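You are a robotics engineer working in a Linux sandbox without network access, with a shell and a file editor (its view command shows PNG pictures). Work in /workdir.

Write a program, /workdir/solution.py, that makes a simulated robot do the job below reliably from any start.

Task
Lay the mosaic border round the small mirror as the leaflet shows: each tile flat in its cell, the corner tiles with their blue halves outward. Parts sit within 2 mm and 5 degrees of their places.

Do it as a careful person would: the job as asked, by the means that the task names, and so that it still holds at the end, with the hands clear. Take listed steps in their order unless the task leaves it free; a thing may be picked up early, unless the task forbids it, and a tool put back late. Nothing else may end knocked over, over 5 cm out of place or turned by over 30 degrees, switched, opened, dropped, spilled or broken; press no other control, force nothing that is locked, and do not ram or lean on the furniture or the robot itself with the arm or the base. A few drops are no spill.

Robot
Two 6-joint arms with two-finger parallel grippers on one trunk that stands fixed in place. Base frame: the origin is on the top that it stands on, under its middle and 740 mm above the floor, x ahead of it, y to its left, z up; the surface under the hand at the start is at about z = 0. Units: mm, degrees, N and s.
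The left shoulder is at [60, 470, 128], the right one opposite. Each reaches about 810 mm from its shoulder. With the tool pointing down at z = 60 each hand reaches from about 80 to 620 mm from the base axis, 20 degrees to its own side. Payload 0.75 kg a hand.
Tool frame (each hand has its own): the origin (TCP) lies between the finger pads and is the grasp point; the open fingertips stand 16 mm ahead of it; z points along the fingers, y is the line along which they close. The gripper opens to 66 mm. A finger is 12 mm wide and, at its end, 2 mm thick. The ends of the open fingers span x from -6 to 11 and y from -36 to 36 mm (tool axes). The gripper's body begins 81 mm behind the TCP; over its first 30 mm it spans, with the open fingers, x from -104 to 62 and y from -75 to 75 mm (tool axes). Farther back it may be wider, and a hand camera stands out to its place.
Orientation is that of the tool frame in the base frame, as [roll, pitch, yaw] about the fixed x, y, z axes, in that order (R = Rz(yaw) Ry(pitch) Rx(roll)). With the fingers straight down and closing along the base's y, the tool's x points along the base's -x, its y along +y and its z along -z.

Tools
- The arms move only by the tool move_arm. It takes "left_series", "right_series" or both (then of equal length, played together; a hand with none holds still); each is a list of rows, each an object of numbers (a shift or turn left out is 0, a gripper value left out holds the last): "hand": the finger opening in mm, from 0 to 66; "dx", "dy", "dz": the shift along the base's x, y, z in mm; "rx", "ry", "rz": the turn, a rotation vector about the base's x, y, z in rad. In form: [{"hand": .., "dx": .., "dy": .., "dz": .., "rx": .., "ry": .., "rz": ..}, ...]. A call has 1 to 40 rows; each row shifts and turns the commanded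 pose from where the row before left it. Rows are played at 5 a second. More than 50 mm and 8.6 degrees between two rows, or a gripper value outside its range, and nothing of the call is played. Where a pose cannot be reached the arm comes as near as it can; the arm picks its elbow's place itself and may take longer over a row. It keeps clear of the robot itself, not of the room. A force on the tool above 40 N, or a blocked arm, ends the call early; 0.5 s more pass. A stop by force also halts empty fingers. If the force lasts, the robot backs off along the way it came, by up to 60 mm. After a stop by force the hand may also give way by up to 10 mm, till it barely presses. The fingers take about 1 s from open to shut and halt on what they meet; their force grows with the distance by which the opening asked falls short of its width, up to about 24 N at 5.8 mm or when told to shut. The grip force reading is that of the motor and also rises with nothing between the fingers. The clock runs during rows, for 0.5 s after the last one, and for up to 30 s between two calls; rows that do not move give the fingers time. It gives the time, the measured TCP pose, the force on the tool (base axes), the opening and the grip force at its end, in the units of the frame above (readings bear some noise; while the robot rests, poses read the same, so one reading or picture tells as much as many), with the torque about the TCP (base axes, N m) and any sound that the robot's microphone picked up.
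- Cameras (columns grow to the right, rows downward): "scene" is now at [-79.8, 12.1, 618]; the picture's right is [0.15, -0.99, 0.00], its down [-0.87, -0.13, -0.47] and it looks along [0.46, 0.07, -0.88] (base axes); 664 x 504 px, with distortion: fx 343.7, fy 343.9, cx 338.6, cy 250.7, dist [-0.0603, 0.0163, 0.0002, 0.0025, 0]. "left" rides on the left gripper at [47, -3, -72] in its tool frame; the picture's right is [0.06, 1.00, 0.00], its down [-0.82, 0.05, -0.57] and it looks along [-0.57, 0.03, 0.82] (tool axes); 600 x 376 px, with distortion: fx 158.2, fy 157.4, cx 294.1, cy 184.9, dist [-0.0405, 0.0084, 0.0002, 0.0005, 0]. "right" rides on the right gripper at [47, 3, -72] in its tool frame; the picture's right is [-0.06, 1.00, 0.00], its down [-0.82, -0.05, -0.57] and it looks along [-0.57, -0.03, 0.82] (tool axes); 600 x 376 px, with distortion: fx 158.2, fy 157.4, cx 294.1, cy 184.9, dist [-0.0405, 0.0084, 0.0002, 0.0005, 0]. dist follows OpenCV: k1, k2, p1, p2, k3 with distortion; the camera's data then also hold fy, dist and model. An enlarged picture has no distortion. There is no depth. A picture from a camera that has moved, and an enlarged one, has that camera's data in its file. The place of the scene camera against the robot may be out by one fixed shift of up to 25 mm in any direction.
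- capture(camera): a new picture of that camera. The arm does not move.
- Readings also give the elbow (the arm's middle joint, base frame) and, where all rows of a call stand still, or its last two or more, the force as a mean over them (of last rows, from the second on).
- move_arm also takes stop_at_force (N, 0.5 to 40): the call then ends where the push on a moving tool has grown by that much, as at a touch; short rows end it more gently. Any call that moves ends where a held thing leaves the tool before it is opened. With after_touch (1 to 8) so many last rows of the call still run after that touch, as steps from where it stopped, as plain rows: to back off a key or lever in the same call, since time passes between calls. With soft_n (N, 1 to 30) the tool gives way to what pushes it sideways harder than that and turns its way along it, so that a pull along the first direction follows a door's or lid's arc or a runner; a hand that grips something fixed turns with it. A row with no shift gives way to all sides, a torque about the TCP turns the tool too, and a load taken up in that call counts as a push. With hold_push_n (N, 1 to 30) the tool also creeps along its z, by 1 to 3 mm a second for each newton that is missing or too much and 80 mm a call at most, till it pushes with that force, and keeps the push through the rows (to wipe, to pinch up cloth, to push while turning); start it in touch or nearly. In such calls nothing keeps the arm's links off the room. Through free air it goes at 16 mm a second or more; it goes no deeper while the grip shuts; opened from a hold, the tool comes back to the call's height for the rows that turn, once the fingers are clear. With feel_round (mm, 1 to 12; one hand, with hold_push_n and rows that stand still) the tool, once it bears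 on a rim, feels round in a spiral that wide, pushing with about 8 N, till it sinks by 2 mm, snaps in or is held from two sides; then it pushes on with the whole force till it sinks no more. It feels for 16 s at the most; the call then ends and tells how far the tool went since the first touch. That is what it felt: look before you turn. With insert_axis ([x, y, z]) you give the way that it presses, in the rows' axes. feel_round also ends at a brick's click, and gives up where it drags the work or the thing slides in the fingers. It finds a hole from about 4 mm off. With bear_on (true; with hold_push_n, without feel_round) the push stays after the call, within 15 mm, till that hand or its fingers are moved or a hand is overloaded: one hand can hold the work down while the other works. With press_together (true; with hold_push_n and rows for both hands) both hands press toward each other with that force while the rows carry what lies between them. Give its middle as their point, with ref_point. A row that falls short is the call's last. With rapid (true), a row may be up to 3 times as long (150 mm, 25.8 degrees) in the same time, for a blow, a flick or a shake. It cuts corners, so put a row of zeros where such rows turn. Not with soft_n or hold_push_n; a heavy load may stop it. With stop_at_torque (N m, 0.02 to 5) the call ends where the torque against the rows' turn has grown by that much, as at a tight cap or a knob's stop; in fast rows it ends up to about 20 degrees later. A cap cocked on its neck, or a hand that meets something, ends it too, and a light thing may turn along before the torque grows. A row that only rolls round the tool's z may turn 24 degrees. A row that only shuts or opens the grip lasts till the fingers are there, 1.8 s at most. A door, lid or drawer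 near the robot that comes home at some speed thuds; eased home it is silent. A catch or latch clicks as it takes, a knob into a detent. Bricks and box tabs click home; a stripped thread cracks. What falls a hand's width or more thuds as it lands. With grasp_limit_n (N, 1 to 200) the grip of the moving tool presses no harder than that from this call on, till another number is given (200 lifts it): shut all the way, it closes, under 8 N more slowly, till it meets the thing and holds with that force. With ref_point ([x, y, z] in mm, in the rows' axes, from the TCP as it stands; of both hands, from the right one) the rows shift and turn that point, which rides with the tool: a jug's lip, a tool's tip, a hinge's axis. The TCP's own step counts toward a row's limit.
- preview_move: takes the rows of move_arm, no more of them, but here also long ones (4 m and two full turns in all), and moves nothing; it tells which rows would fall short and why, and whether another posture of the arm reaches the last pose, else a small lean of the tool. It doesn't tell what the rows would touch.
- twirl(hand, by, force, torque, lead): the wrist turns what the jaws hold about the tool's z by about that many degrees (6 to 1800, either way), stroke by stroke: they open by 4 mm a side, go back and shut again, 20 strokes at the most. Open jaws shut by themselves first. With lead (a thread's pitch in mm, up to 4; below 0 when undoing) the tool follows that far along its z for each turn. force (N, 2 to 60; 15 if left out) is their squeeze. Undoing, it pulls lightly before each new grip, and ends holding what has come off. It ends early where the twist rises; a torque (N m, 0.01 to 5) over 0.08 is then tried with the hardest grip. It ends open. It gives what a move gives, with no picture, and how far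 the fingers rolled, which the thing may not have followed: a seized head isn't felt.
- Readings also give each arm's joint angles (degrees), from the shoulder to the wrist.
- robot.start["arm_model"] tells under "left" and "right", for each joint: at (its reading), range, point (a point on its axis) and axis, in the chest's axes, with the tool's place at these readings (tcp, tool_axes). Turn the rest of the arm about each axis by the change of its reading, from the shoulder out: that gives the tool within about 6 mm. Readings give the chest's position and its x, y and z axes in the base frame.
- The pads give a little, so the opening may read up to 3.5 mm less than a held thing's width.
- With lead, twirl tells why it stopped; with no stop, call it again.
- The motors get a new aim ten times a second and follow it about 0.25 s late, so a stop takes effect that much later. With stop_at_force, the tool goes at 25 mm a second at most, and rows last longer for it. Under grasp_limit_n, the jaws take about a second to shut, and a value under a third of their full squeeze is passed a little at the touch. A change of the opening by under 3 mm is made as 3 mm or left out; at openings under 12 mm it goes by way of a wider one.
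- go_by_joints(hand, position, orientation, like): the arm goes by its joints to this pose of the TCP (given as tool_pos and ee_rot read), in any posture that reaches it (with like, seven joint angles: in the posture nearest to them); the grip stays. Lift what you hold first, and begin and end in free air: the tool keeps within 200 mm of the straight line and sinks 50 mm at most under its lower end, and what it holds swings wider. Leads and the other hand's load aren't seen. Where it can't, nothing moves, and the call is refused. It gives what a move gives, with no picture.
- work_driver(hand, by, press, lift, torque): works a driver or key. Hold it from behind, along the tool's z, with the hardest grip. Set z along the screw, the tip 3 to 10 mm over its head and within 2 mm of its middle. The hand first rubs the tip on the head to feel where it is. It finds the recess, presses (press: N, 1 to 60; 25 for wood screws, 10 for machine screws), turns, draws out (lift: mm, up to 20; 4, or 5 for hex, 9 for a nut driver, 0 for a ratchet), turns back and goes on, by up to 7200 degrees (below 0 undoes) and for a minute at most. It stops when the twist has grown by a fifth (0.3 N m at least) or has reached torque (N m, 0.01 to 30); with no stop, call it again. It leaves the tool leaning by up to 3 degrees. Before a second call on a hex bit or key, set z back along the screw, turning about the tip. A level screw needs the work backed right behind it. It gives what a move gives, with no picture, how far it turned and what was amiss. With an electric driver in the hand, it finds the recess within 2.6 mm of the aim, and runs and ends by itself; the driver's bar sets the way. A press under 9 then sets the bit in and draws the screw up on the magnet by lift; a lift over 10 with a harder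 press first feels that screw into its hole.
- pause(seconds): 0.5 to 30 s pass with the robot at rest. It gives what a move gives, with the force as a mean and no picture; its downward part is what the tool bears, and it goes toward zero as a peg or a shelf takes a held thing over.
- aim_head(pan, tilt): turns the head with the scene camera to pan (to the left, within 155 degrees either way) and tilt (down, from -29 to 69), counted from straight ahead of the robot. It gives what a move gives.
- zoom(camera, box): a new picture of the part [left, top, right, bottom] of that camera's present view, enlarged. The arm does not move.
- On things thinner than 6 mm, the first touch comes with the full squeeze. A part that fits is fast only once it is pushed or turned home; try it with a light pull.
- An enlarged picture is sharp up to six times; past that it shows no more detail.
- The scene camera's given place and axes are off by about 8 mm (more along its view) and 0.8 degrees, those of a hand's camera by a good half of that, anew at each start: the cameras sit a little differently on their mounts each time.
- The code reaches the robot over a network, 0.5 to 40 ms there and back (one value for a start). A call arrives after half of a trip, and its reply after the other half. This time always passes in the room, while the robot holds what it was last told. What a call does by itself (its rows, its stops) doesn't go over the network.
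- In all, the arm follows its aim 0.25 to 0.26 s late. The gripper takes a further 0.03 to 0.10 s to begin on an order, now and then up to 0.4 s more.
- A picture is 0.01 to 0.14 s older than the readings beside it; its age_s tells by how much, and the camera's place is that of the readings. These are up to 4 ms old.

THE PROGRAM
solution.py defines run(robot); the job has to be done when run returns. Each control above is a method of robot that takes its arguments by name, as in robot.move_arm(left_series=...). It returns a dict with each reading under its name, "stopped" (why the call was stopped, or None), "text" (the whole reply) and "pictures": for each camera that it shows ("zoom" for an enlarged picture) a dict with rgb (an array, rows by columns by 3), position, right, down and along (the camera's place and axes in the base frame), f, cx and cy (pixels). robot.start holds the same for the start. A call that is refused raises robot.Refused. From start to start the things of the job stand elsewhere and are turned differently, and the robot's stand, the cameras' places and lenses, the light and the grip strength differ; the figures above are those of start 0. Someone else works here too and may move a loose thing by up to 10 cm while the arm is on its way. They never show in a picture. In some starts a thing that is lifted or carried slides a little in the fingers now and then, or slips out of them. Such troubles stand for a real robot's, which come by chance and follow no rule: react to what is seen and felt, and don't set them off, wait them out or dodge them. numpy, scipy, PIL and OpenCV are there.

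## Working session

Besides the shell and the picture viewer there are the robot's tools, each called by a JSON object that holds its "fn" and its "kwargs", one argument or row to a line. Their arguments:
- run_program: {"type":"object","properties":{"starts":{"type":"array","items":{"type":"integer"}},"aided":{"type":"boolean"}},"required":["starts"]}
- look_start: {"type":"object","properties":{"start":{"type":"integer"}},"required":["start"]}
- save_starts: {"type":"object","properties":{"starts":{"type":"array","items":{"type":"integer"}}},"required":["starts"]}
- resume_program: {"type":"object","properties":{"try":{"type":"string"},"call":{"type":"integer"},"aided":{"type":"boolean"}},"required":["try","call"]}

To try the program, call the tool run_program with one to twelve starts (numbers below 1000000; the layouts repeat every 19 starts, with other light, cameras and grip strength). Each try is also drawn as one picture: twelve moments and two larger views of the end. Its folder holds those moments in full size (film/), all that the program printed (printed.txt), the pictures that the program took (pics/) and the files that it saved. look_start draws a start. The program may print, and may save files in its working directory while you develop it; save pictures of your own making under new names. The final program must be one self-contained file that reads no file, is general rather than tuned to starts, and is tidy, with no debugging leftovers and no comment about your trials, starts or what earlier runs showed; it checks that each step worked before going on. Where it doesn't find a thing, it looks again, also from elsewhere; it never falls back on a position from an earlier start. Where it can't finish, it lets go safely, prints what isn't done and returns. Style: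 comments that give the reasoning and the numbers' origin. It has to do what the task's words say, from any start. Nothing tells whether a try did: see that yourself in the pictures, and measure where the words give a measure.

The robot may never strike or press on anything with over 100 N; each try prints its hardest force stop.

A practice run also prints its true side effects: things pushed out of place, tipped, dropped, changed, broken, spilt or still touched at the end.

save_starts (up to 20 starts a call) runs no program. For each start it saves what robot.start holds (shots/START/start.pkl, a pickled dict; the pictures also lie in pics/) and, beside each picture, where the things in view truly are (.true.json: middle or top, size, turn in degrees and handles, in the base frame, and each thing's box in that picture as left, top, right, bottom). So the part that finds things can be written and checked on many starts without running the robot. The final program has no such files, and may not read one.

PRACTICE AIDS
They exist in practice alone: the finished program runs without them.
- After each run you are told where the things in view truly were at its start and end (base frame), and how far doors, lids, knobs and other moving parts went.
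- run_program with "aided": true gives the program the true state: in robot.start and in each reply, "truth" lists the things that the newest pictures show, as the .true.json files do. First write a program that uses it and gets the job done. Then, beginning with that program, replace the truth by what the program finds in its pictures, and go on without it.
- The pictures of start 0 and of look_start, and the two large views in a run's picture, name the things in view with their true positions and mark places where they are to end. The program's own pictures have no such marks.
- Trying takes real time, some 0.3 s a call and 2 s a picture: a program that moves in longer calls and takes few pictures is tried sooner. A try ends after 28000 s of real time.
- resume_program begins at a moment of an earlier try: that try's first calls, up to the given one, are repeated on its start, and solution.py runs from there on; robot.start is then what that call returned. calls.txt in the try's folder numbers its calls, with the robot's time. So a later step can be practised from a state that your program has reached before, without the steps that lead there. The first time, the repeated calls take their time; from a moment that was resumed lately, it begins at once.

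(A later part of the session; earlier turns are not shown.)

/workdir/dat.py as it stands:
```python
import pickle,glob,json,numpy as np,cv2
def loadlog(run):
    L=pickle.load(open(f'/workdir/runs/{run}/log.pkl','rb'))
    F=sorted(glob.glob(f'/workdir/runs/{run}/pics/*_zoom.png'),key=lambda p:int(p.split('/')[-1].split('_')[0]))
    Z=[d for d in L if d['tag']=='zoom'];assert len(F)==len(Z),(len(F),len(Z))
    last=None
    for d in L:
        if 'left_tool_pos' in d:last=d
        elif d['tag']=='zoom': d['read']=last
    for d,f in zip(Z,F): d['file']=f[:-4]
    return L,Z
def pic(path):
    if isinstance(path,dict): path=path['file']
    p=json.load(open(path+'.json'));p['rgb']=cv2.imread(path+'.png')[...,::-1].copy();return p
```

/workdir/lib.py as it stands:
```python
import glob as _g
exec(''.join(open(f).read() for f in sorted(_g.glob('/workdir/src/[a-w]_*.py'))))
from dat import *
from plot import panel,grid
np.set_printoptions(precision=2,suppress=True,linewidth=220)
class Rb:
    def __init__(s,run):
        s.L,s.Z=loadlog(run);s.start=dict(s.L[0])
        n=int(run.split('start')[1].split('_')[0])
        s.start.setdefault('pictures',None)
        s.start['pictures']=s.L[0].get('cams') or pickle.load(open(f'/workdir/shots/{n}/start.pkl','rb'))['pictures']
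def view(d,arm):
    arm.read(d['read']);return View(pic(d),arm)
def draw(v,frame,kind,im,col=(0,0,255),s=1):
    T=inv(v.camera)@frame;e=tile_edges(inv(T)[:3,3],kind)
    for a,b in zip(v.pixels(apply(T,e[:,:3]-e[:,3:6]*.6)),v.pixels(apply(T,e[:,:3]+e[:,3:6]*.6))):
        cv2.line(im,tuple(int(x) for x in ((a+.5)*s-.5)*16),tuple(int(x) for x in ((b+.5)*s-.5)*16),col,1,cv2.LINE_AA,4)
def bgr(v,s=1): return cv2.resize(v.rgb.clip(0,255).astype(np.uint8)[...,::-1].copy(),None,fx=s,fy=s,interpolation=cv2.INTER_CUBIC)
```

View /tmp/a.png

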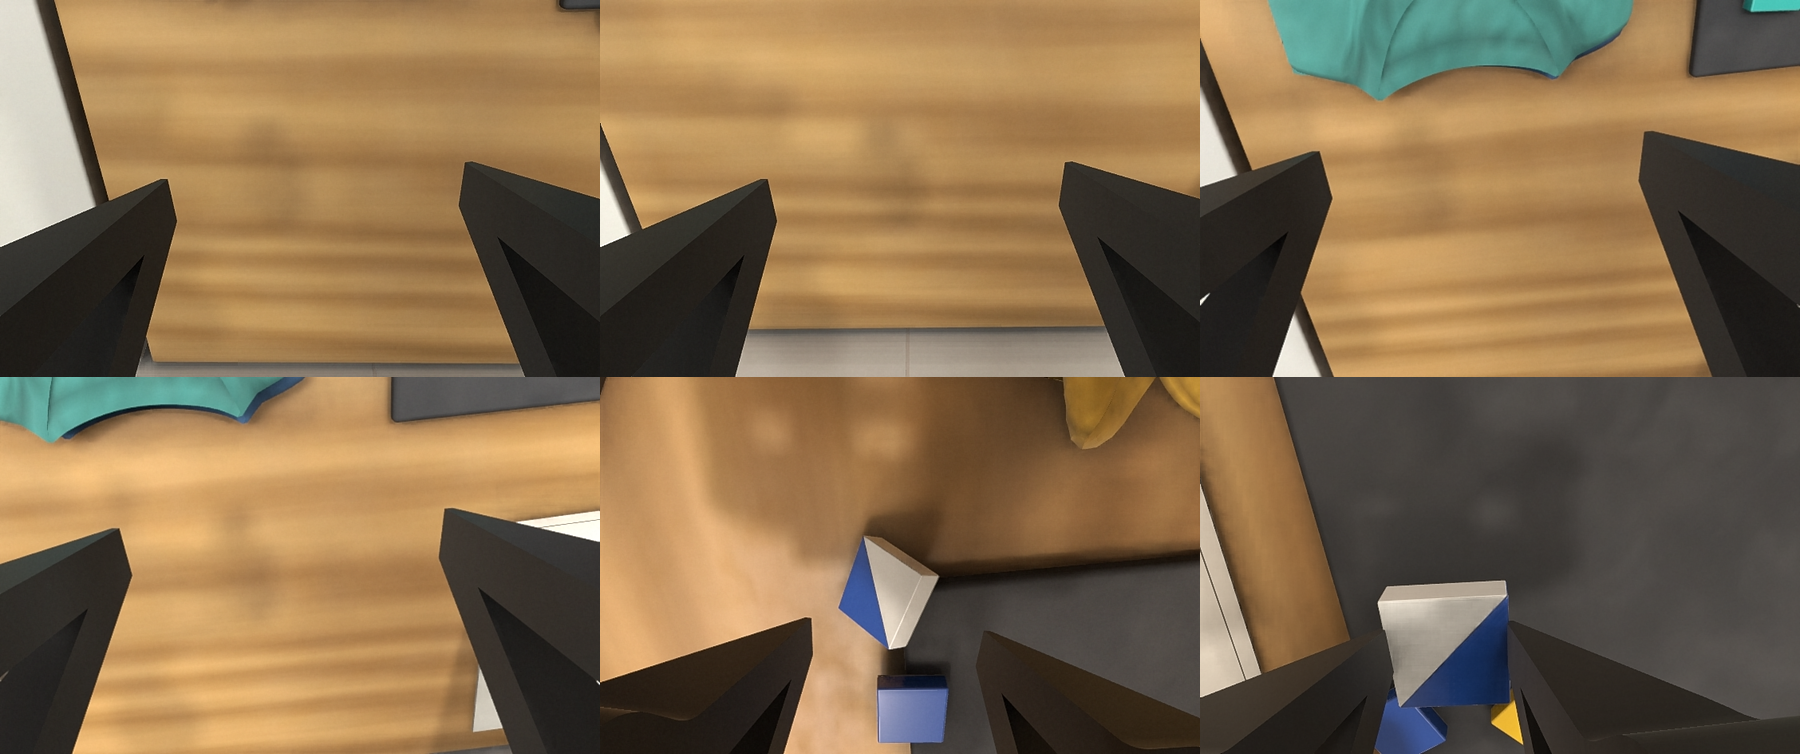

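```bash
cd /workdir; cat > t4.py <<'E'
from lib import *
import sys
rb=Rb(sys.argv[1]);lo,hi=int(sys.argv[2]),int(sys.argv[3])
for d in rb.L[lo:hi]:
    if 'goal' in d:
        h=d['hand'];print(d['n'],'%.1f'%d['clock'],d['rows'],'want',d['goal']-d['q0'],'miss',d['q']-d['goal'],'F',np.array(d[h+'_ft_force']).round(),'' if d['free'] else 'contact')
    elif d['tag']!='zoom': print(d['n'],d['tag'],d['kw'] if len(str(d['kw']))<60 else '')
E
python3 t4.py 009_start0 112 156; python3 t4.py 009_start3 425 441
```

```text
112 130.5 25 want [ -17.09  -18.27   26.08    0.07   -8.82 -197.72] miss [ 0.05 -0.22  0.19 -0.13 -0.68  0.32] F [ 4.  3. -2.] 
114 131.5 2 want [-0.51  3.51  1.45  0.06 -4.56 -1.08] miss [ 0.13  0.12  0.09  0.03 -0.1   0.04] F [0. 1. 2.] 
115 132.2 1 want [-0.13 -0.12 -0.09 -0.03  0.1  -0.04] miss [-0.15  0.04  0.09  0.04  0.   -0.35] F [-2.  0. -4.] 
117 133.3 2 want [ 0.2   1.38  0.6  -0.16 -1.72  0.53] miss [-0.04 -0.02 -0.05  0.11  0.09  0.02] F [1. 2. 2.] 
118 move_arm {'right_series': [{'hand': 0.0}]}
119 135.6 3 want [ 0.   -3.83 -3.75  0.    7.58 -0.01] miss [-0.02 -0.02  0.11 -0.17 -0.04  0.2 ] F [-0. -1. -4.] 
121 139.2 15 want [ 35.09   4.44  -4.55  -2.27   1.02 -54.36] miss [-0.02  0.25 -0.46  0.17  0.29  0.02] F [0. 1. 2.] 
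123 139.9 1 want [-0.07 -0.09  0.97  0.64 -1.1  -0.35] miss [ 0.01 -0.12 -0.06 -0.23 -0.11 -0.36] F [ 3.  8. -0.] 
124 140.7 1 want [-0.01  0.12  0.06  0.23  0.11  0.36] miss [-0.02  0.01  0.29  0.21 -0.24  0.15] F [0. 1. 2.] 
125 141.4 1 want [ 0.02 -0.01 -0.29 -0.21  0.24 -0.15] miss [-0.01  0.07  0.08  0.04  0.07  0.13] F [-2. -5. -2.] 
126 142.3 2 want [ 0.01  0.78  0.81 -0.06 -1.81 -0.07] miss [ 0.    0.04 -0.38 -0.08  0.3  -0.15] F [0. 2. 3.] 
128 143.1 1 want [0.   0.29 0.   0.01 0.03 0.21] miss [-0.03  0.16  0.03  0.05 -0.06  0.04] F [-1. -3. -0.] 
130 143.8 1 want [ 0.   -0.22  0.    0.02  0.1  -0.07] miss [-0.01 -0.25  0.01 -0.08 -0.09 -0.11] F [ 1.  6. -2.] 
131 144.6 1 want [0.   0.24 0.   0.09 0.08 0.1 ] miss [ 0.05  0.05 -0.01 -0.1  -0.03  0.45] F [-0. -1.  1.] 
132 145.3 1 want [ 0.    0.    0.   -0.01  0.05 -0.36] miss [-0.03  0.06  0.01  0.01  0.19 -0.47] F [ 0. -1. -1.] 
134 146.0 1 want [ 0.    0.    0.    0.04 -0.27  0.37] miss [ 0.04 -0.   -0.04  0.17  0.06  0.08] F [ 1.  2. -0.] 
135 146.8 1 want [ 0.    0.    0.   -0.25 -0.01 -0.02] miss [ 0.01 -0.06  0.09  0.22 -0.25  0.04] F [1. 3. 1.] 
136 147.5 1 want [ 0.    0.    0.   -0.23  0.13 -0.02] miss [-0.06 -0.01 -0.   -0.01 -0.09 -0.23] F [1. 2. 0.] 
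138 148.3 1 want [0.   0.   0.   0.15 0.12 0.3 ] miss [ 0.01  0.09 -0.14 -0.19  0.35 -0.07] F [-0.  0. -0.] 
139 149.0 1 want [ 0.    0.    0.    0.16 -0.17  0.1 ] miss [ 0.   -0.05  0.1   0.12 -0.01  0.19] F [ 0.  0. -0.] 
140 149.7 1 want [ 0.    0.    0.   -0.12 -0.12 -0.19] miss [ 0.   -0.02  0.02 -0.4  -0.04  0.2 ] F [-0.  0. -1.] 
142 150.5 1 want [ 0.    0.    0.    0.35 -0.02 -0.13] miss [ 0.03 -0.02 -0.06 -0.03 -0.13  0.13] F [0. 3. 0.] 
143 151.2 1 want [ 0.    0.    0.   -0.04  0.21 -0.07] miss [-0.04  0.04 -0.02  0.14  0.12 -0.31] F [ 1.  0. -2.] 
144 151.9 1 want [ 0.    0.    0.   -0.06 -0.1   0.24] miss [ 0.01 -0.01 -0.01 -0.04  0.08  0.21] F [ 1.  0. -1.] 
146 152.7 1 want [ 0.    0.    0.    0.08 -0.09 -0.18] miss [-0.01 -0.04  0.07  0.23 -0.16 -0.36] F [-0.  3.  1.] 
147 153.4 1 want [ 0.    0.    0.   -0.21  0.07  0.35] miss [ 0.02  0.07 -0.11 -0.17  0.07  0.13] F [-0. -2. -2.] 
148 154.1 1 want [ 0.    0.    0.    0.12  0.07 -0.1 ] miss [-0.    0.02 -0.03 -0.02 -0.02  0.15] F [ 1.  3. -0.] 
149 154.9 1 want [0.   0.62 0.   0.   0.   0.  ] miss [-0.01 -0.13  0.16  0.04 -0.11 -0.02] F [-1.  0.  3.] contact
151 155.6 1 want [0. 0. 0. 0. 0. 0.] miss [-0.01  0.01  0.    0.1   0.02 -0.05] F [ 0.  3. -1.] contact
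152 move_arm {'right_series': [{'hand': 38.0}]}
153 157.5 2 want [ 0.   -1.09 -1.12  0.03  2.21 -0.07] miss [ 0.01 -0.2   0.4   0.01 -0.3  -0.25] F [ 0.  0. -5.] 
155 163.3 26 want [-60.06 -26.38   1.5    1.74  23.57 117.89] miss [-0.03 -0.22  0.44  0.11 -0.48 -0.14] F [-6. -2. -5.] 
425 367.3 1 want [0.   0.11 0.   0.32 0.26 0.05] miss [-0.04 -0.04 -0.06 -0.16 -0.16  0.1 ] F [2. 2. 9.] 
427 368.0 1 want [ 0.    0.63  0.    0.4  -0.38 -0.39] miss [-0.01 -0.57 -0.03 -0.26  0.33  0.37] F [-4.  8. 16.] 
428 368.8 1 want [ 0.    0.59  0.    0.29 -0.31 -0.39] miss [-0.14 -0.23 -0.1   0.56 -0.12 -0.29] F [-2.  6. 16.] 
429 369.5 1 want [ 0.    0.28  0.   -0.18  0.2   0.07] miss [ 0.08 -0.34  0.17  0.01 -0.42  0.14] F [-3.  6. 17.] 
431 370.4 1 want [ 0.    0.53  0.   -0.16 -0.27 -0.93] miss [ 0.09 -0.46 -0.06  0.04  0.25  0.03] F [-3.  6. 20.] 
432 371.2 1 want [ 0.    0.5   0.   -0.31 -0.19  0.1 ] miss [ 0.01 -0.58  0.2   0.29 -0.07 -0.08] F [-1.  3. 27.] 
433 371.9 1 want [ 0.    0.48  0.   -0.32 -0.12  0.11] miss [ 0.09 -0.41 -0.12  0.09  0.14  0.2 ] F [-9. 13. 26.] 
435 372.6 1 want [ 0.    0.48  0.   -0.3  -0.05 -0.37] miss [ 0.12 -0.14 -0.67  0.04  0.56  0.39] F [-7.  8. 31.] 
436 373.4 1 want [ 0.    0.49  0.   -0.38  0.05 -0.24] miss [ 0.21 -0.15 -0.61 -0.16  0.44  0.26] F [-14.  18.  29.] 
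437 374.1 1 want [ 0.    0.48  0.   -0.41  0.11  0.01] miss [ 0.   -0.42 -0.09  0.41 -0.1  -0.31] F [-14.  15.  32.] 
439 374.9 1 want [ 0.    0.48  0.   -0.37 -0.01 -0.04] miss [ 0.11  0.   -0.84  0.13  0.68 -0.07] F [-1.  1.  4.] 
440 move_arm {'left_series': [{'hand': 42.0}]}
```

```bash
cd /workdir && wc -l src/*.py && cat build.sh && cat src/a_geo.py src/b_arm.py
```

```text
   68 src/a_geo.py
  191 src/b_arm.py
   91 src/c_view.py
  166 src/d_tile.py
  121 src/e_board.py
   61 src/f_calib.py
  461 src/g_job.py
   26 src/x_log.py
 1185 total
#!/bin/bash
cd /workdir
if [ "$1" = final ]; then cat src/[a-w]_*.py | grep -v '#dbg$' > solution.py; else cat src/[a-x]_*.py > solution.py; fi
python3 -m py_compile solution.py && wc -l solution.py
from itertools import product

import cv2
import numpy as np
from scipy.ndimage import gaussian_filter1d, maximum_filter1d
from scipy.optimize import least_squares
from scipy.spatial.transform import Rotation

X, Y, Z = np.eye(3)


def rot(vector):
    """Rotation matrix of a rotation vector in radians."""
    return cv2.Rodrigues(np.asarray(vector, float))[0]


def rotvec(matrix):
    return Rotation.from_matrix(matrix[:3, :3]).as_rotvec()


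def pose(place=(0, 0, 0), turn=np.eye(3)):
    frame = np.eye(4)
    frame[:3, :3], frame[:3, 3] = turn, place
    return frame


def flat(x, y, z, yaw=0.0):
    """A level frame, turned by yaw degrees."""
    return pose((x, y, z), rot(Z * np.radians(yaw)))


def nudge(step):
    """The frame of a small shift (mm) and turn (rad)."""
    return pose(step[:3], rot(step[3:6]))


def inv(frame):
    return pose(-frame[:3, :3].T @ frame[:3, 3], frame[:3, :3].T)


def apply(frame, points):
    return np.asarray(points, float) @ frame[:3, :3].T + frame[:3, 3]


def gap(a, b):
    """Shift and turn that lead from frame a to frame b, in a's axes."""
    between = inv(a) @ b
    return np.r_[between[:3, 3], rotvec(between)]


def unit(vectors):
    return vectors / np.maximum(np.linalg.norm(vectors, axis=-1, keepdims=True), 1e-9)


def yaw_of(frame):
    return np.degrees(np.arctan2(frame[1, 0] - frame[0, 1], frame[0, 0] + frame[1, 1]))


def tilt_of(frame):
    return np.degrees(np.arccos(np.clip(abs(frame[2, 2]), 0, 1)))


def wrap(angle, period=360.0):
    return (angle + period / 2) % period - period / 2


# The tool pointing straight down, fingers closing along y, hand camera on the -x side.
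DOWN = pose(turn=np.diag([-1.0, 1.0, -1.0]))


class Trouble(Exception):
    """A step has failed in a way that the caller may try again."""


BODY = np.array([(x, y, -81) for x, y in ((-104, -40), (-104, 40), (-50, -65), (-50, 65), (62, -50), (62, 50), (0, -70), (0, 70), (62, 0), (-104, 0))])


class Arm:
    """One arm, steered in joint angles (degrees) so that each joint's friction can be allowed for."""

    JOINTS = [0, 1, 3, 4, 5, 6]  # the third of the seven readings is a joint that this arm lacks

    def __init__(self, robot, name):
        self.robot, self.name = robot, name
        self.side = 1 if name == "left" else -1
        model, chest = robot.start["arm_model"][name], np.array(robot.start["chest position"])
        self.at = np.array(model["at"])[self.JOINTS]
        self.points = np.array(model["point"])[self.JOINTS] + chest
        self.axes = unit(np.array(model["axis"])[self.JOINTS])
        self.home = pose(model["tcp"] + chest, Rotation.from_matrix(np.array(model["tool_axes"]).T).as_matrix())
        self.shoulder = self.points[1]
        self.arm_length = np.linalg.norm(np.diff(self.points[[1, 2, 4]], axis=0), axis=1).sum()
        self.hand_length = np.linalg.norm(self.home[:3, 3] - self.points[4])
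        self.aim = None
        self.read(robot.start)
        picture = robot.start["pictures"][name]
        axes = Rotation.from_matrix(np.array([picture["right"], picture["down"], picture["along"]]).T).as_matrix()
        self.given_mount = self.mount = inv(self.pose) @ pose(picture["position"], axes)
        self.errors, self.balance = np.zeros(8), np.ones(3, np.float32)

    def chain(self, q):
        """Tool pose for these angles, with the joints' axes and a point on each."""
        frame, axes, points = np.eye(4), np.empty((6, 3)), np.empty((6, 3))
        for i, angle in enumerate(np.radians(q - self.at)):
            axes[i], points[i] = frame[:3, :3] @ self.axes[i], apply(frame, self.points[i])
            turn = rot(self.axes[i] * angle)
            frame = frame @ pose(self.points[i] - turn @ self.points[i], turn)
        return frame @ self.home, axes, points

    def fk(self, q):
        return self.chain(q)[0]

    def bent(self, q):
        """How far the joints truly stand from their readings: a fixed part, and a sag of shoulder and elbow."""
        upper, fore = np.radians([q[1], q[1] + q[2]])
        sag = [0, (np.sin(upper) + np.sin(fore)) / 2 - 0.8, np.sin(fore) - 0.9, 0, 0, 0]
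        return self.errors[:6] + sag * self.errors[[6, 6, 7, 7, 7, 7]]

    def tool(self, q):
        """The true pose of the tool at these readings."""
        return self.fk(q + self.bent(q))

    def jacobian(self, q):
        """Tool pose, and its motion (mm, rad; base axes) for one degree of each joint."""
        frame, axes, points = self.chain(q)
        return frame, np.radians(np.vstack([np.cross(axes, frame[:3, 3] - points).T, axes.T]))

    def ik(self, goal, q=None):
        """Angles at which the motors read this tool pose, near q or else with the elbow up; None if out of reach."""
        out = goal[:3, 3] - self.hand_length * goal[:3, 2] - self.shoulder
        if np.linalg.norm(out) > self.arm_length - 3:
            return None
        fresh = q is None
        if fresh:
            swing = np.degrees(np.arctan2(-self.side * out[1], out[0]))
            q = np.array([swing, 10, 90, 0, 80, swing + self.side * yaw_of(goal @ DOWN)])
        for _ in range(25):
            frame, jac = self.jacobian(q)
            step = np.linalg.solve(jac, np.r_[goal[:3, 3] - frame[:3, 3], rotvec(goal[:3, :3] @ frame[:3, :3].T)])
            q = q + step * min(1.0, 20 / max(abs(step).max(), 1e-9))
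            if abs(step).max() < 0.02:
                return np.r_[q[:5], wrap(q[5])] if fresh else q
        return None

    def solve(self, goal, near=None):
        """Readings at which the tool truly has this pose."""
        q = self.ik(goal, near)
        return None if q is None else q - self.bent(q - self.bent(q))

    def room(self, q):
        """By about how many degrees these readings stay within what the arm may safely do."""
        if q is None:
            return -99.0
        frame, _, points = self.chain(q + self.bent(q))
        body = apply(frame, BODY)
        clear = [45 - self.side * (points[2, 1] - self.shoulder[1]),
                 np.linalg.norm(body[:, :2], axis=1).min() - 50,
                 np.linalg.norm(body[:, :2] - self.shoulder[:2], axis=1).min() - 70,
                 (490 + 0.68 * body[:, 2] - body[:, 0]).min(),
                 body[:, 2].min() - 45]
        return min(q[2] - 26, 120 - q[4], q[4] - 20, 169 - abs(q[5]), 60 - abs(q[3]), min(clear) / 4)

    def read(self, reply):
        name = self.name
        self.pose = pose(reply[name + "_tool_pos"],
                         Rotation.from_euler("xyz", reply[name + "_ee_rot"], degrees=True).as_matrix())
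        rough = np.array(reply[name + "_joint angles"], float)[self.JOINTS]
        fine = self.ik(self.pose, rough)
        self.q = rough if fine is None else fine
        self.opening = reply[name + "_opening"]

    def here(self):
        return self.tool(self.q)

    def look(self, box):
        return View(self.robot.zoom(camera=self.name, box=box)["pictures"]["zoom"], self)

    def band(self, q):
        """Middle and half width of each joint's dead band: where it rests, less where it is told to be."""
        reach = np.linalg.norm((self.chain(q)[2][4] - self.shoulder)[:2])
        return np.array([0, 0.003 * reach, 0.35, 0, 0.03, 0]), np.array([0.15, 0.25 + 0.002 * reach, 0.3, 0.1, 0.17, 0.2])

    def anchor(self, q):
        """Go to these angles by an absolute move in free air, after which the commanded pose is known."""
        goal = self.fk(q)
        self.read(self.robot.go_by_joints(
            hand=self.name, position=goal[:3, 3].tolist(), like=np.insert(q, 2, 0).tolist(),
            orientation=Rotation.from_matrix(goal[:3, :3]).as_euler("xyz", degrees=True).tolist()))
        self.aim = goal

    def follow(self, path, grip=None, free=True):
        """Play a list of joint angles. Each joint is led by its dead band on the side that it moves to."""
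        rows, before, way = [], self.q, np.zeros(6)
        for q in path:
            way = np.where(abs(q - before) > 0.02, np.sign(q - before), way)
            middle, half = self.band(q)
            aim_q = q - middle + way * half
            aim = self.fk(aim_q)
            shift, turn = aim[:3, 3] - self.aim[:3, 3], rotvec(aim[:3, :3] @ self.aim[:3, :3].T)
            parts = int(max(np.linalg.norm(shift) / 49.5, np.linalg.norm(turn) / 0.149)) + 1
            rows += [dict(zip(("dx", "dy", "dz", "rx", "ry", "rz"), (np.r_[shift, turn] / parts).tolist()))
                     for _ in range(parts)]
            self.aim, before = aim, q
        if grip is not None:
            rows[0]["hand"] = float(grip)
        q0 = self.q #dbg
        for first in range(0, len(rows), 40):
            reply = self.robot.move_arm(**{self.name + "_series": rows[first:first + 40]})
            self.read(reply)
            self.robot.mark(hand=self.name, goal=q, q=self.q, q0=q0, way=way, aim_q=aim_q, free=free, rows=len(rows)) #dbg
            if reply["stopped"] or abs(self.q - q).max() > 4 and first + 40 >= len(rows):
                self.aim = self.fk(self.q - self.band(self.q)[0] / 2)
                raise Trouble(reply["stopped"] or "the arm fell short")
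        if free:
            self.aim = self.fk(aim_q + np.clip(self.q - q, -0.6, 0.6))

    def grip(self, opening):
        """Open or shut the fingers while the arm stands still."""
        self.read(self.robot.move_arm(**{self.name + "_series": [{"hand": float(opening)}]}))

    def line(self, start, goal, speed=40.0):
        """Joint angles along a straight line of the tool, at most speed mm and 8 degrees apart."""
        a, b, change = self.fk(start)[:3, 3], self.fk(goal)[:3, 3], goal - start
        swing = abs(change[5] - change[0]) + abs(change[3]) + abs(change[[1, 2, 4]].sum())
        count = int(max(np.linalg.norm(b - a) / speed, swing / 8)) + 1
        path = []
        for share in np.arange(1, count) / count:
            seed = start + share * change
            q = self.ik(pose(a + share * (b - a), self.fk(seed)[:3, :3]), seed)
            path.append(q if self.room(q) > -1 else seed)
        return path + [goal]

    def travel(self, goal, height=0.0, grip=None):
        """Go to these angles, with the TCP at least that high on the way across."""
        path = [self.q]
        for end in (self.q, goal):
            frame = self.tool(end)
            lifted = self.solve(pose(Z * max(height - frame[2, 3], 0)) @ frame, end)
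            path += self.line(path[-1], end if lifted is None else lifted)
        path += self.line(path[-1], goal)
        path = [q for before, q in zip(path, path[1:]) if abs(q - before).max() > 0.05] or [goal]
        last = ([self.q] + path)[-2]
        self.follow(path[:-1] + [goal + (last - goal) * 0.3, goal], grip)

    def settle(self, goal, within, tries=3):
        """Correct by the readings till the tool is within so many mm of its pose at these angles."""
        for _ in range(tries):
            off = gap(self.fk(self.q), self.fk(goal))
            if np.linalg.norm(off * [1, 1, 1, 40, 40, 40]) < within:
                return
            self.follow([goal])

    def step(self, point, joints, axes, change):
        """Angles that shift a point of the tool or turn it along the given axes (0 to 5), by the given joints alone."""
        frame, jac = self.jacobian(self.q + self.bent(self.q))
        jac[:3] += np.cross(jac[3:], point - frame[:3, 3], axis=0)
        q = self.q.copy()
        q[joints] += np.linalg.solve(jac[np.ix_(axes, joints)], np.asarray(change)[axes])
        return q
```

```bash
cd /workdir && cat src/c_view.py src/d_tile.py
```

```text
class View:
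    """An enlarged hand-camera picture: a plain pinhole, white-balanced, with the arm's state at that time."""

    def __init__(self, picture, arm):
        self.rgb = np.asarray(picture["rgb"], np.float32) * arm.balance
        self.f, self.middle = picture["f"], np.array([picture["cx"], picture["cy"]]) + PIXEL_ORIGIN
        self.size = np.array(self.rgb.shape[1::-1])
        self.arm, self.q, self.opening = arm, arm.q, arm.opening
        self.camera = arm.tool(arm.q) @ arm.mount

    def pixels(self, points):
        """Pixels of points that are given in the camera's frame."""
        return self.f * points[..., :2] / np.maximum(points[..., 2:], 1e-3) + self.middle

    def sample(self, pixels):
        where = pixels.reshape(-1, pixels.shape[-2], 2).astype(np.float32)
        values = cv2.remap(self.rgb, where, None, cv2.INTER_LINEAR, borderMode=cv2.BORDER_REPLICATE)
        return values.reshape(pixels.shape[:-1] + (3,))

    def shows(self, points, fingers=True):
        """Which points (camera frame) lie in the picture, and not in the two quadrants that the fingers fill."""
        pixels = self.pixels(points)
        good = ((pixels > 3) & (pixels < self.size - 4)).all(-1) & (points[..., 2] > 20)
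        if fingers:
            eye, ray = self.arm.mount[:3, 3], points @ self.arm.mount[:3, :3].T
            level = eye + ray * (TIP[2] - eye[2]) / np.maximum(ray[..., 2:], 1e-3)
            good &= (level[..., 0] > TIP[0] + 1) | ((abs(level[..., 1]) < self.opening / 2 - 1) & (level[..., 0] > -60))
        return good

    def from_above(self, low, high, z, step):
        """The picture laid onto the level plane at z: colours, where they are valid, and their x, y, z."""
        x, y = np.meshgrid(np.arange(low[0], high[0], step), np.arange(low[1], high[1], step))
        places = np.dstack([x, y, np.full_like(x, z)])
        points = apply(inv(self.camera), places)
        return self.sample(self.pixels(points)), self.shows(points), places

    def across(self, frame, points, along, outward, offsets, spread):
        """Colour profiles across model edges (offsets in mm), each a mean over a short piece of the edge."""
        sideways = np.array([-spread, 0, spread])[:, None, None] * along[:, None, None]
        places = points[:, None, None] + sideways + offsets[:, None] * outward[:, None, None]
        return self.sample(self.pixels(apply(frame, places))).mean(1)


PIXEL_ORIGIN = 0.0
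TIP = np.array([5.0, 0.0, 16.0])


def peak(response, offsets):
    """Place and height of each row's highest value, between samples by a parabola."""
    rows, best = np.arange(len(response)), response.argmax(1)
    inner = np.clip(best, 1, response.shape[1] - 2)
    a, b, c = (response[rows, inner + k] for k in (-1, 0, 1))
    part = np.clip(0.5 * (a - c) / np.minimum(a - 2 * b + c, -1e-9), -1, 1)
    return offsets[inner] + part * (offsets[1] - offsets[0]), np.where(best == inner, b, 0)


def hidden(eye, points, boxes):
    """Which points are hidden from the eye by one of the tiles whose poses are given."""
    blocked = np.zeros(len(points), bool)
    for box in boxes:
        start = apply(inv(box), eye)
        ray = apply(inv(box), points) - start
        ray[abs(ray) < 1e-6] = 1e-6
        a, b = (TILE + 0.5 - start) / ray, (-TILE - 0.5 - start) / ray
        enter, leave = np.minimum(a, b).max(1), np.maximum(a, b).min(1)
        blocked |= (enter < leave) & (enter < 1 - 2.5 / np.linalg.norm(ray, axis=1))
    return blocked


def fit_edges(frame, measure, reaches, expected, doubt):
    """Fit a thing's pose in the camera's frame to edges found ever nearer to the model's.

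    measure(frame, reach) gives rows of: model point, edge direction, found point (in the thing's frame), error.
    A found point and the edge's direction span a plane with the camera; the model point should lie in it.
    doubt holds the standard errors (mm, degrees) of the expected pose.
    Returns the pose, its covariance, and the misfits (mm) of the last edges found.
    """
    firmness = 1 / (np.array(doubt) * np.radians([57.3] * 3 + [1] * 3)) ** 2
    for reach in reaches:
        rows = measure(frame, reach)
        points, error = rows[:, :3], rows[:, 9]
        planes = unit(np.cross(apply(frame, rows[:, 6:9]), rows[:, 3:6] @ frame[:3, :3].T))
        for turn in range(1, 7):
            misfit, normal = (apply(frame, points) * planes).sum(1), planes @ frame[:3, :3]
            pull = np.c_[normal, np.cross(points, normal)]
            weight = 1 / (error * (1 + (misfit / np.maximum(2.5 * error, 0.7 * reach / turn ** 1.5)) ** 2)) ** 2
            spread = np.linalg.inv(pull.T @ (pull * weight[:, None]) + np.diag(firmness))
            frame = frame @ nudge(spread @ (firmness * gap(frame, expected) - pull.T @ (weight * misfit)))
    return frame, spread, (apply(frame, points) * planes).sum(1)


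TILE = np.array([14.0, 14.0, 5.5])  # half sizes; a corner tile's blue half lies towards +x +y
CORNERS = TILE * np.array(list(product((-1, 1), repeat=3)))
BEVEL = 0.8


def colour_masks(rgb):
    """Teal, blue, yellow and colourless pixels, by the logarithms of red and blue against green."""
    red, green, blue = np.log(np.moveaxis(rgb, -1, 0) + 4)
    u, w, lit = red - green, blue - green, rgb.max(-1) > 38
    return {"teal": lit & (u < -0.2) & (w < 0.08) & (w > -0.4),
            "blue": lit & (w > 0.2) & (u < 0.15),
            "yellow": lit & (w < -0.42) & (u < -0.4 * w),
            "white": (abs(u - 0.02) < 0.13) & (w > -0.2) & (w <= 0.2)}


def blobs(view, low, high, z, step):
    """Patches of tile colour and tile size, seen on the plane at z: their kind and outline."""
    rgb, valid, places = view.from_above(low, high, z, step)
    rgb = cv2.GaussianBlur(rgb, (0, 0), 0.7)
    masks = colour_masks(rgb)
    wide = np.ones((int(48 / step) | 1,) * 2, np.uint8)
    ground = cv2.morphologyEx(cv2.GaussianBlur(rgb[..., 2], (0, 0), 2 / step), cv2.MORPH_OPEN, wide)
    masks["white"] &= (rgb[..., 2] > 1.35 * ground + 8) & (rgb[..., 2] > 80)
    small = np.ones((max(int(2.4 / step), 2) | 1,) * 2, np.uint8)
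    edge = cv2.dilate((~valid).astype(np.uint8), np.ones((3, 3), np.uint8), borderValue=1) > 0
    found = []
    for kind in ("teal", "yellow", "blue"):
        mask = masks[kind] | masks["white"] if kind == "blue" else masks[kind]
        mask = cv2.morphologyEx((mask & valid).astype(np.uint8), cv2.MORPH_CLOSE, np.ones((3, 3), np.uint8))
        count, labels, stats, _ = cv2.connectedComponentsWithStats(cv2.morphologyEx(mask, cv2.MORPH_OPEN, small))
        for label in range(1, count):
            if not 250 < stats[label, 4] * step ** 2 < 1900:
                continue
            part = labels == label
            outline = cv2.convexHull(places[part][:, :2].astype(np.float32))[:, 0]
            if not edge[part].any() and max(cv2.minAreaRect(outline)[1]) < 54:
                share = masks["blue"][part].mean()
                name = kind if kind != "blue" else "blue" if share > 0.8 else "white" if share < 0.12 else "corner"
                found.append((name, outline.astype(float)))
    return found


def poses_for(view, outline, z, starts, free):
    """Move tile poses till their shadows from the camera on the plane at z match an outline.

    Outlines are compared by their extent in 24 directions. free scales the six ways in which a pose may move.
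    """
    eye, angles = view.camera[:3, 3], np.arange(24) * np.pi / 12
    ways = np.c_[np.cos(angles), np.sin(angles)]
    wanted = ((outline - eye[:2]) @ ways.T).max(0)
    turns, places = np.array([s[:3, :3] for s in starts]), np.array([s[:3, 3] for s in starts])
    for _ in range(12):
        arms = np.einsum("nij,kj->nki", turns, CORNERS - 0.3 * np.sign(CORNERS))
        corners = arms + places[:, None] - eye
        scale = (z - eye[2]) / corners[..., 2]
        extent = scale[..., None] * (corners[..., :2] @ ways.T)
        pick = np.arange(len(starts))[:, None], extent.argmax(1)
        misfit = wanted - extent.max(1)
        pull = np.dstack([scale[pick][..., None] * ways, -extent.max(1) / corners[pick][..., 2]])
        pull = np.dstack([pull, np.cross(arms[pick], pull) / 14]) * free
        step = np.linalg.solve(pull.transpose(0, 2, 1) @ pull + 0.05 * np.eye(6),
                               np.einsum("nkj,nk->nj", pull, misfit)[..., None])[..., 0] * free
        places = places + step[:, :3]
        turns = Rotation.from_rotvec(np.clip(step[:, 3:] / 14, -0.3, 0.3)).as_matrix() @ turns
    errors = np.sqrt((misfit ** 2).mean(1))
    return [(errors[n], upright(pose(places[n], turns[n]))) for n in errors.argsort()]


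def upright(frame):
    """The same tile with its upper face as +z: a half turn about the diagonal keeps the blue half in place."""
    return frame if frame[2, 2] >= 0 else frame @ pose(turn=rot(np.pi * unit(X + Y)))


def quarter(count):
    return flat(0, 0, 0, 90 * count)


def tile_edges(eye, kind):
    """Points on the edges of a tile that an eye (tile frame) sees: place, direction, outward, weight."""
    radius, rows = 0.0 if kind == "corner" else BEVEL, []
    facing = (abs(eye) - TILE) / np.linalg.norm(eye)
    for axis, j, k in ((0, 1, 2), (1, 0, 2), (2, 0, 1)):
        along, steps = np.eye(3)[axis], np.arange(-10.5, 11, 3) if axis < 2 else np.array([-1.7, 1.7])
        for sign_j, sign_k in product((-1, 1), repeat=2):
            # A face counts as seen if it looks 0.8 mm wide or more.
            seen = [s * eye[a] > 0 and 2 * TILE[b] * facing[a] > 0.8 for a, b, s in ((j, k, sign_j), (k, j, sign_k))]
            if any(seen):
                slant = sign_j * np.eye(3)[j] + sign_k * np.eye(3)[k]
                core = slant * (TILE - radius)
                outward = unit(np.cross(core - eye, along))
                outward *= np.sign(outward @ slant + 1e-9)
                place = core + radius * (unit(slant) if all(seen) else outward)
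                weight = 0.35 if all(seen) and radius else 1.0 if axis < 2 and sign_k * eye[2] > 0 else 0.5
                rows += [np.r_[place + s * along, along, outward, weight] for s in steps]
    if kind == "corner" and facing[2] > 0.2:
        rows += [np.r_[s, -s, TILE[2] * np.sign(eye[2]), unit(X - Y), unit(X + Y), 1.0] for s in np.arange(-10, 11, 4)]
    return np.array(rows)


def steps_found(view, frame, edges, reach):
    """Where the colour changes most across each edge (mm outward), and how much for its brightness."""
    pixel = np.linalg.norm(apply(frame, edges[:, :3]), axis=1).mean() / view.f
    step = max(0.4 * pixel, reach / 25)
    offsets = np.arange(-int(reach / step) - 6, int(reach / step) + 7) * step
    colours = view.across(frame, edges[:, :3], edges[:, 3:6], edges[:, 6:9], offsets, 1.0)
    change = np.linalg.norm(gaussian_filter1d(colours, 2, axis=1, order=1), axis=2)[:, 5:-5] * 5
    change /= np.linalg.norm(colours, axis=2).mean(1, keepdims=True) + 60
    place, height = peak(change * (1 - 0.3 * (offsets[5:-5] / reach) ** 2), offsets[5:-5])
    return place, height, pixel


def fit_tile(view, frame, kind, reaches, doubt, expected=None, others=()):
    """Refine a tile's pose (base frame) on its edges. Also gives how well the picture bears them out, 0 to 1."""
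    eye, support = view.camera[:3, 3], []

    def measure(seen, reach):
        world = view.camera @ seen
        edges = tile_edges(inv(seen)[:3, 3], kind)
        edges = edges[view.shows(apply(seen, edges[:, :3]), False) & ~hidden(eye, apply(world, edges[:, :3]), others)]
        if len(edges) < 8:
            support[:] = [0.0, 0.0]
            return np.zeros((0, 10))
        place, height, pixel = steps_found(view, seen, edges, reach)
        good = np.clip(height / 0.1, 0, 1) * np.exp(-0.5 * (place / (0.15 + 0.4 * pixel)) ** 2)
        support[:] = [np.average(good, weights=edges[:, 9]), ((good - 0.3) * np.maximum(edges[:, 9], 0.5)).sum()]
        error = np.hypot(0.05, 0.25 * pixel) / edges[:, 9] * np.maximum(1, 0.12 / (height + 1e-6))
        return np.c_[edges[:, :6], edges[:, :3] + place[:, None] * edges[:, 6:9], error][height > 0.02]

    back = inv(view.camera)
    seen = fit_edges(back @ frame, measure, reaches, back @ (frame if expected is None else expected), doubt)[0]
    measure(seen, reaches[-1])
    return view.camera @ seen, *support


def read_face(view, frame):
    """The kind of a tile by the colours of its upper face, its pose with the blue half set right, and how sure."""
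    spots = np.array([(x, y, TILE[2]) for x in np.arange(-10.5, 11, 3) for y in np.arange(-10.5, 11, 3)])
    masks = colour_masks(view.sample(view.pixels(apply(inv(view.camera) @ frame, spots))[None])[0])
    options = [(masks[kind].mean(), kind, frame) for kind in masks]
    for count in range(4):
        side = spots @ quarter(count)[:3, :3] @ (X + Y)
        options.append(((masks["blue"][side > 2].mean() + masks["white"][side < -2].mean()) / 2, "corner",
                        frame @ quarter(count)))
    sure, kind, frame = max(options, key=lambda option: option[0])
    return kind, frame, sure


def see_tile(view, outline, z):
    """The pose and kind of the tile behind an outline: lying flat if its edges bear that out, else any way."""
    centre, eye = np.r_[(outline.max(0) + outline.min(0)) / 2, z], view.camera[:3, 3]
    level = [flat(*centre, yaw) for yaw in (0, 30, 60)]
    leaning = [pose(centre, rot(np.radians(tilt) * flat(0, 0, 0, way)[:3, 0]) @ start[:3, :3])
               for tilt in (25, 65) for way in range(0, 360, 60) for start in level]
    guesses = [(poses_for(view, outline, z, level, np.array([1, 1, 1, 0, 0, 1]))[0][1], 0.7)]
    for error, frame in poses_for(view, outline, z, leaning, np.ones(6)):
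        if len(guesses) < 7 and all(frame[:3, 2] @ other[:3, 2] < 0.99 for other, _ in guesses):
            guesses.append((frame, 15))
    results = []
    for frame, slack in guesses:
        kind, frame, _ = read_face(view, frame)
        frame, borne, score = fit_tile(view, frame, kind, (2.5, 1.5, 0.8), (5, 5, 8, slack, slack, 15))
        kind, frame, sure = read_face(view, frame)
        results.append((score + 10 * sure + (2 if slack < 1 else 0), borne, sure, kind, frame))
    return sorted(results, key=lambda result: -result[0])
```

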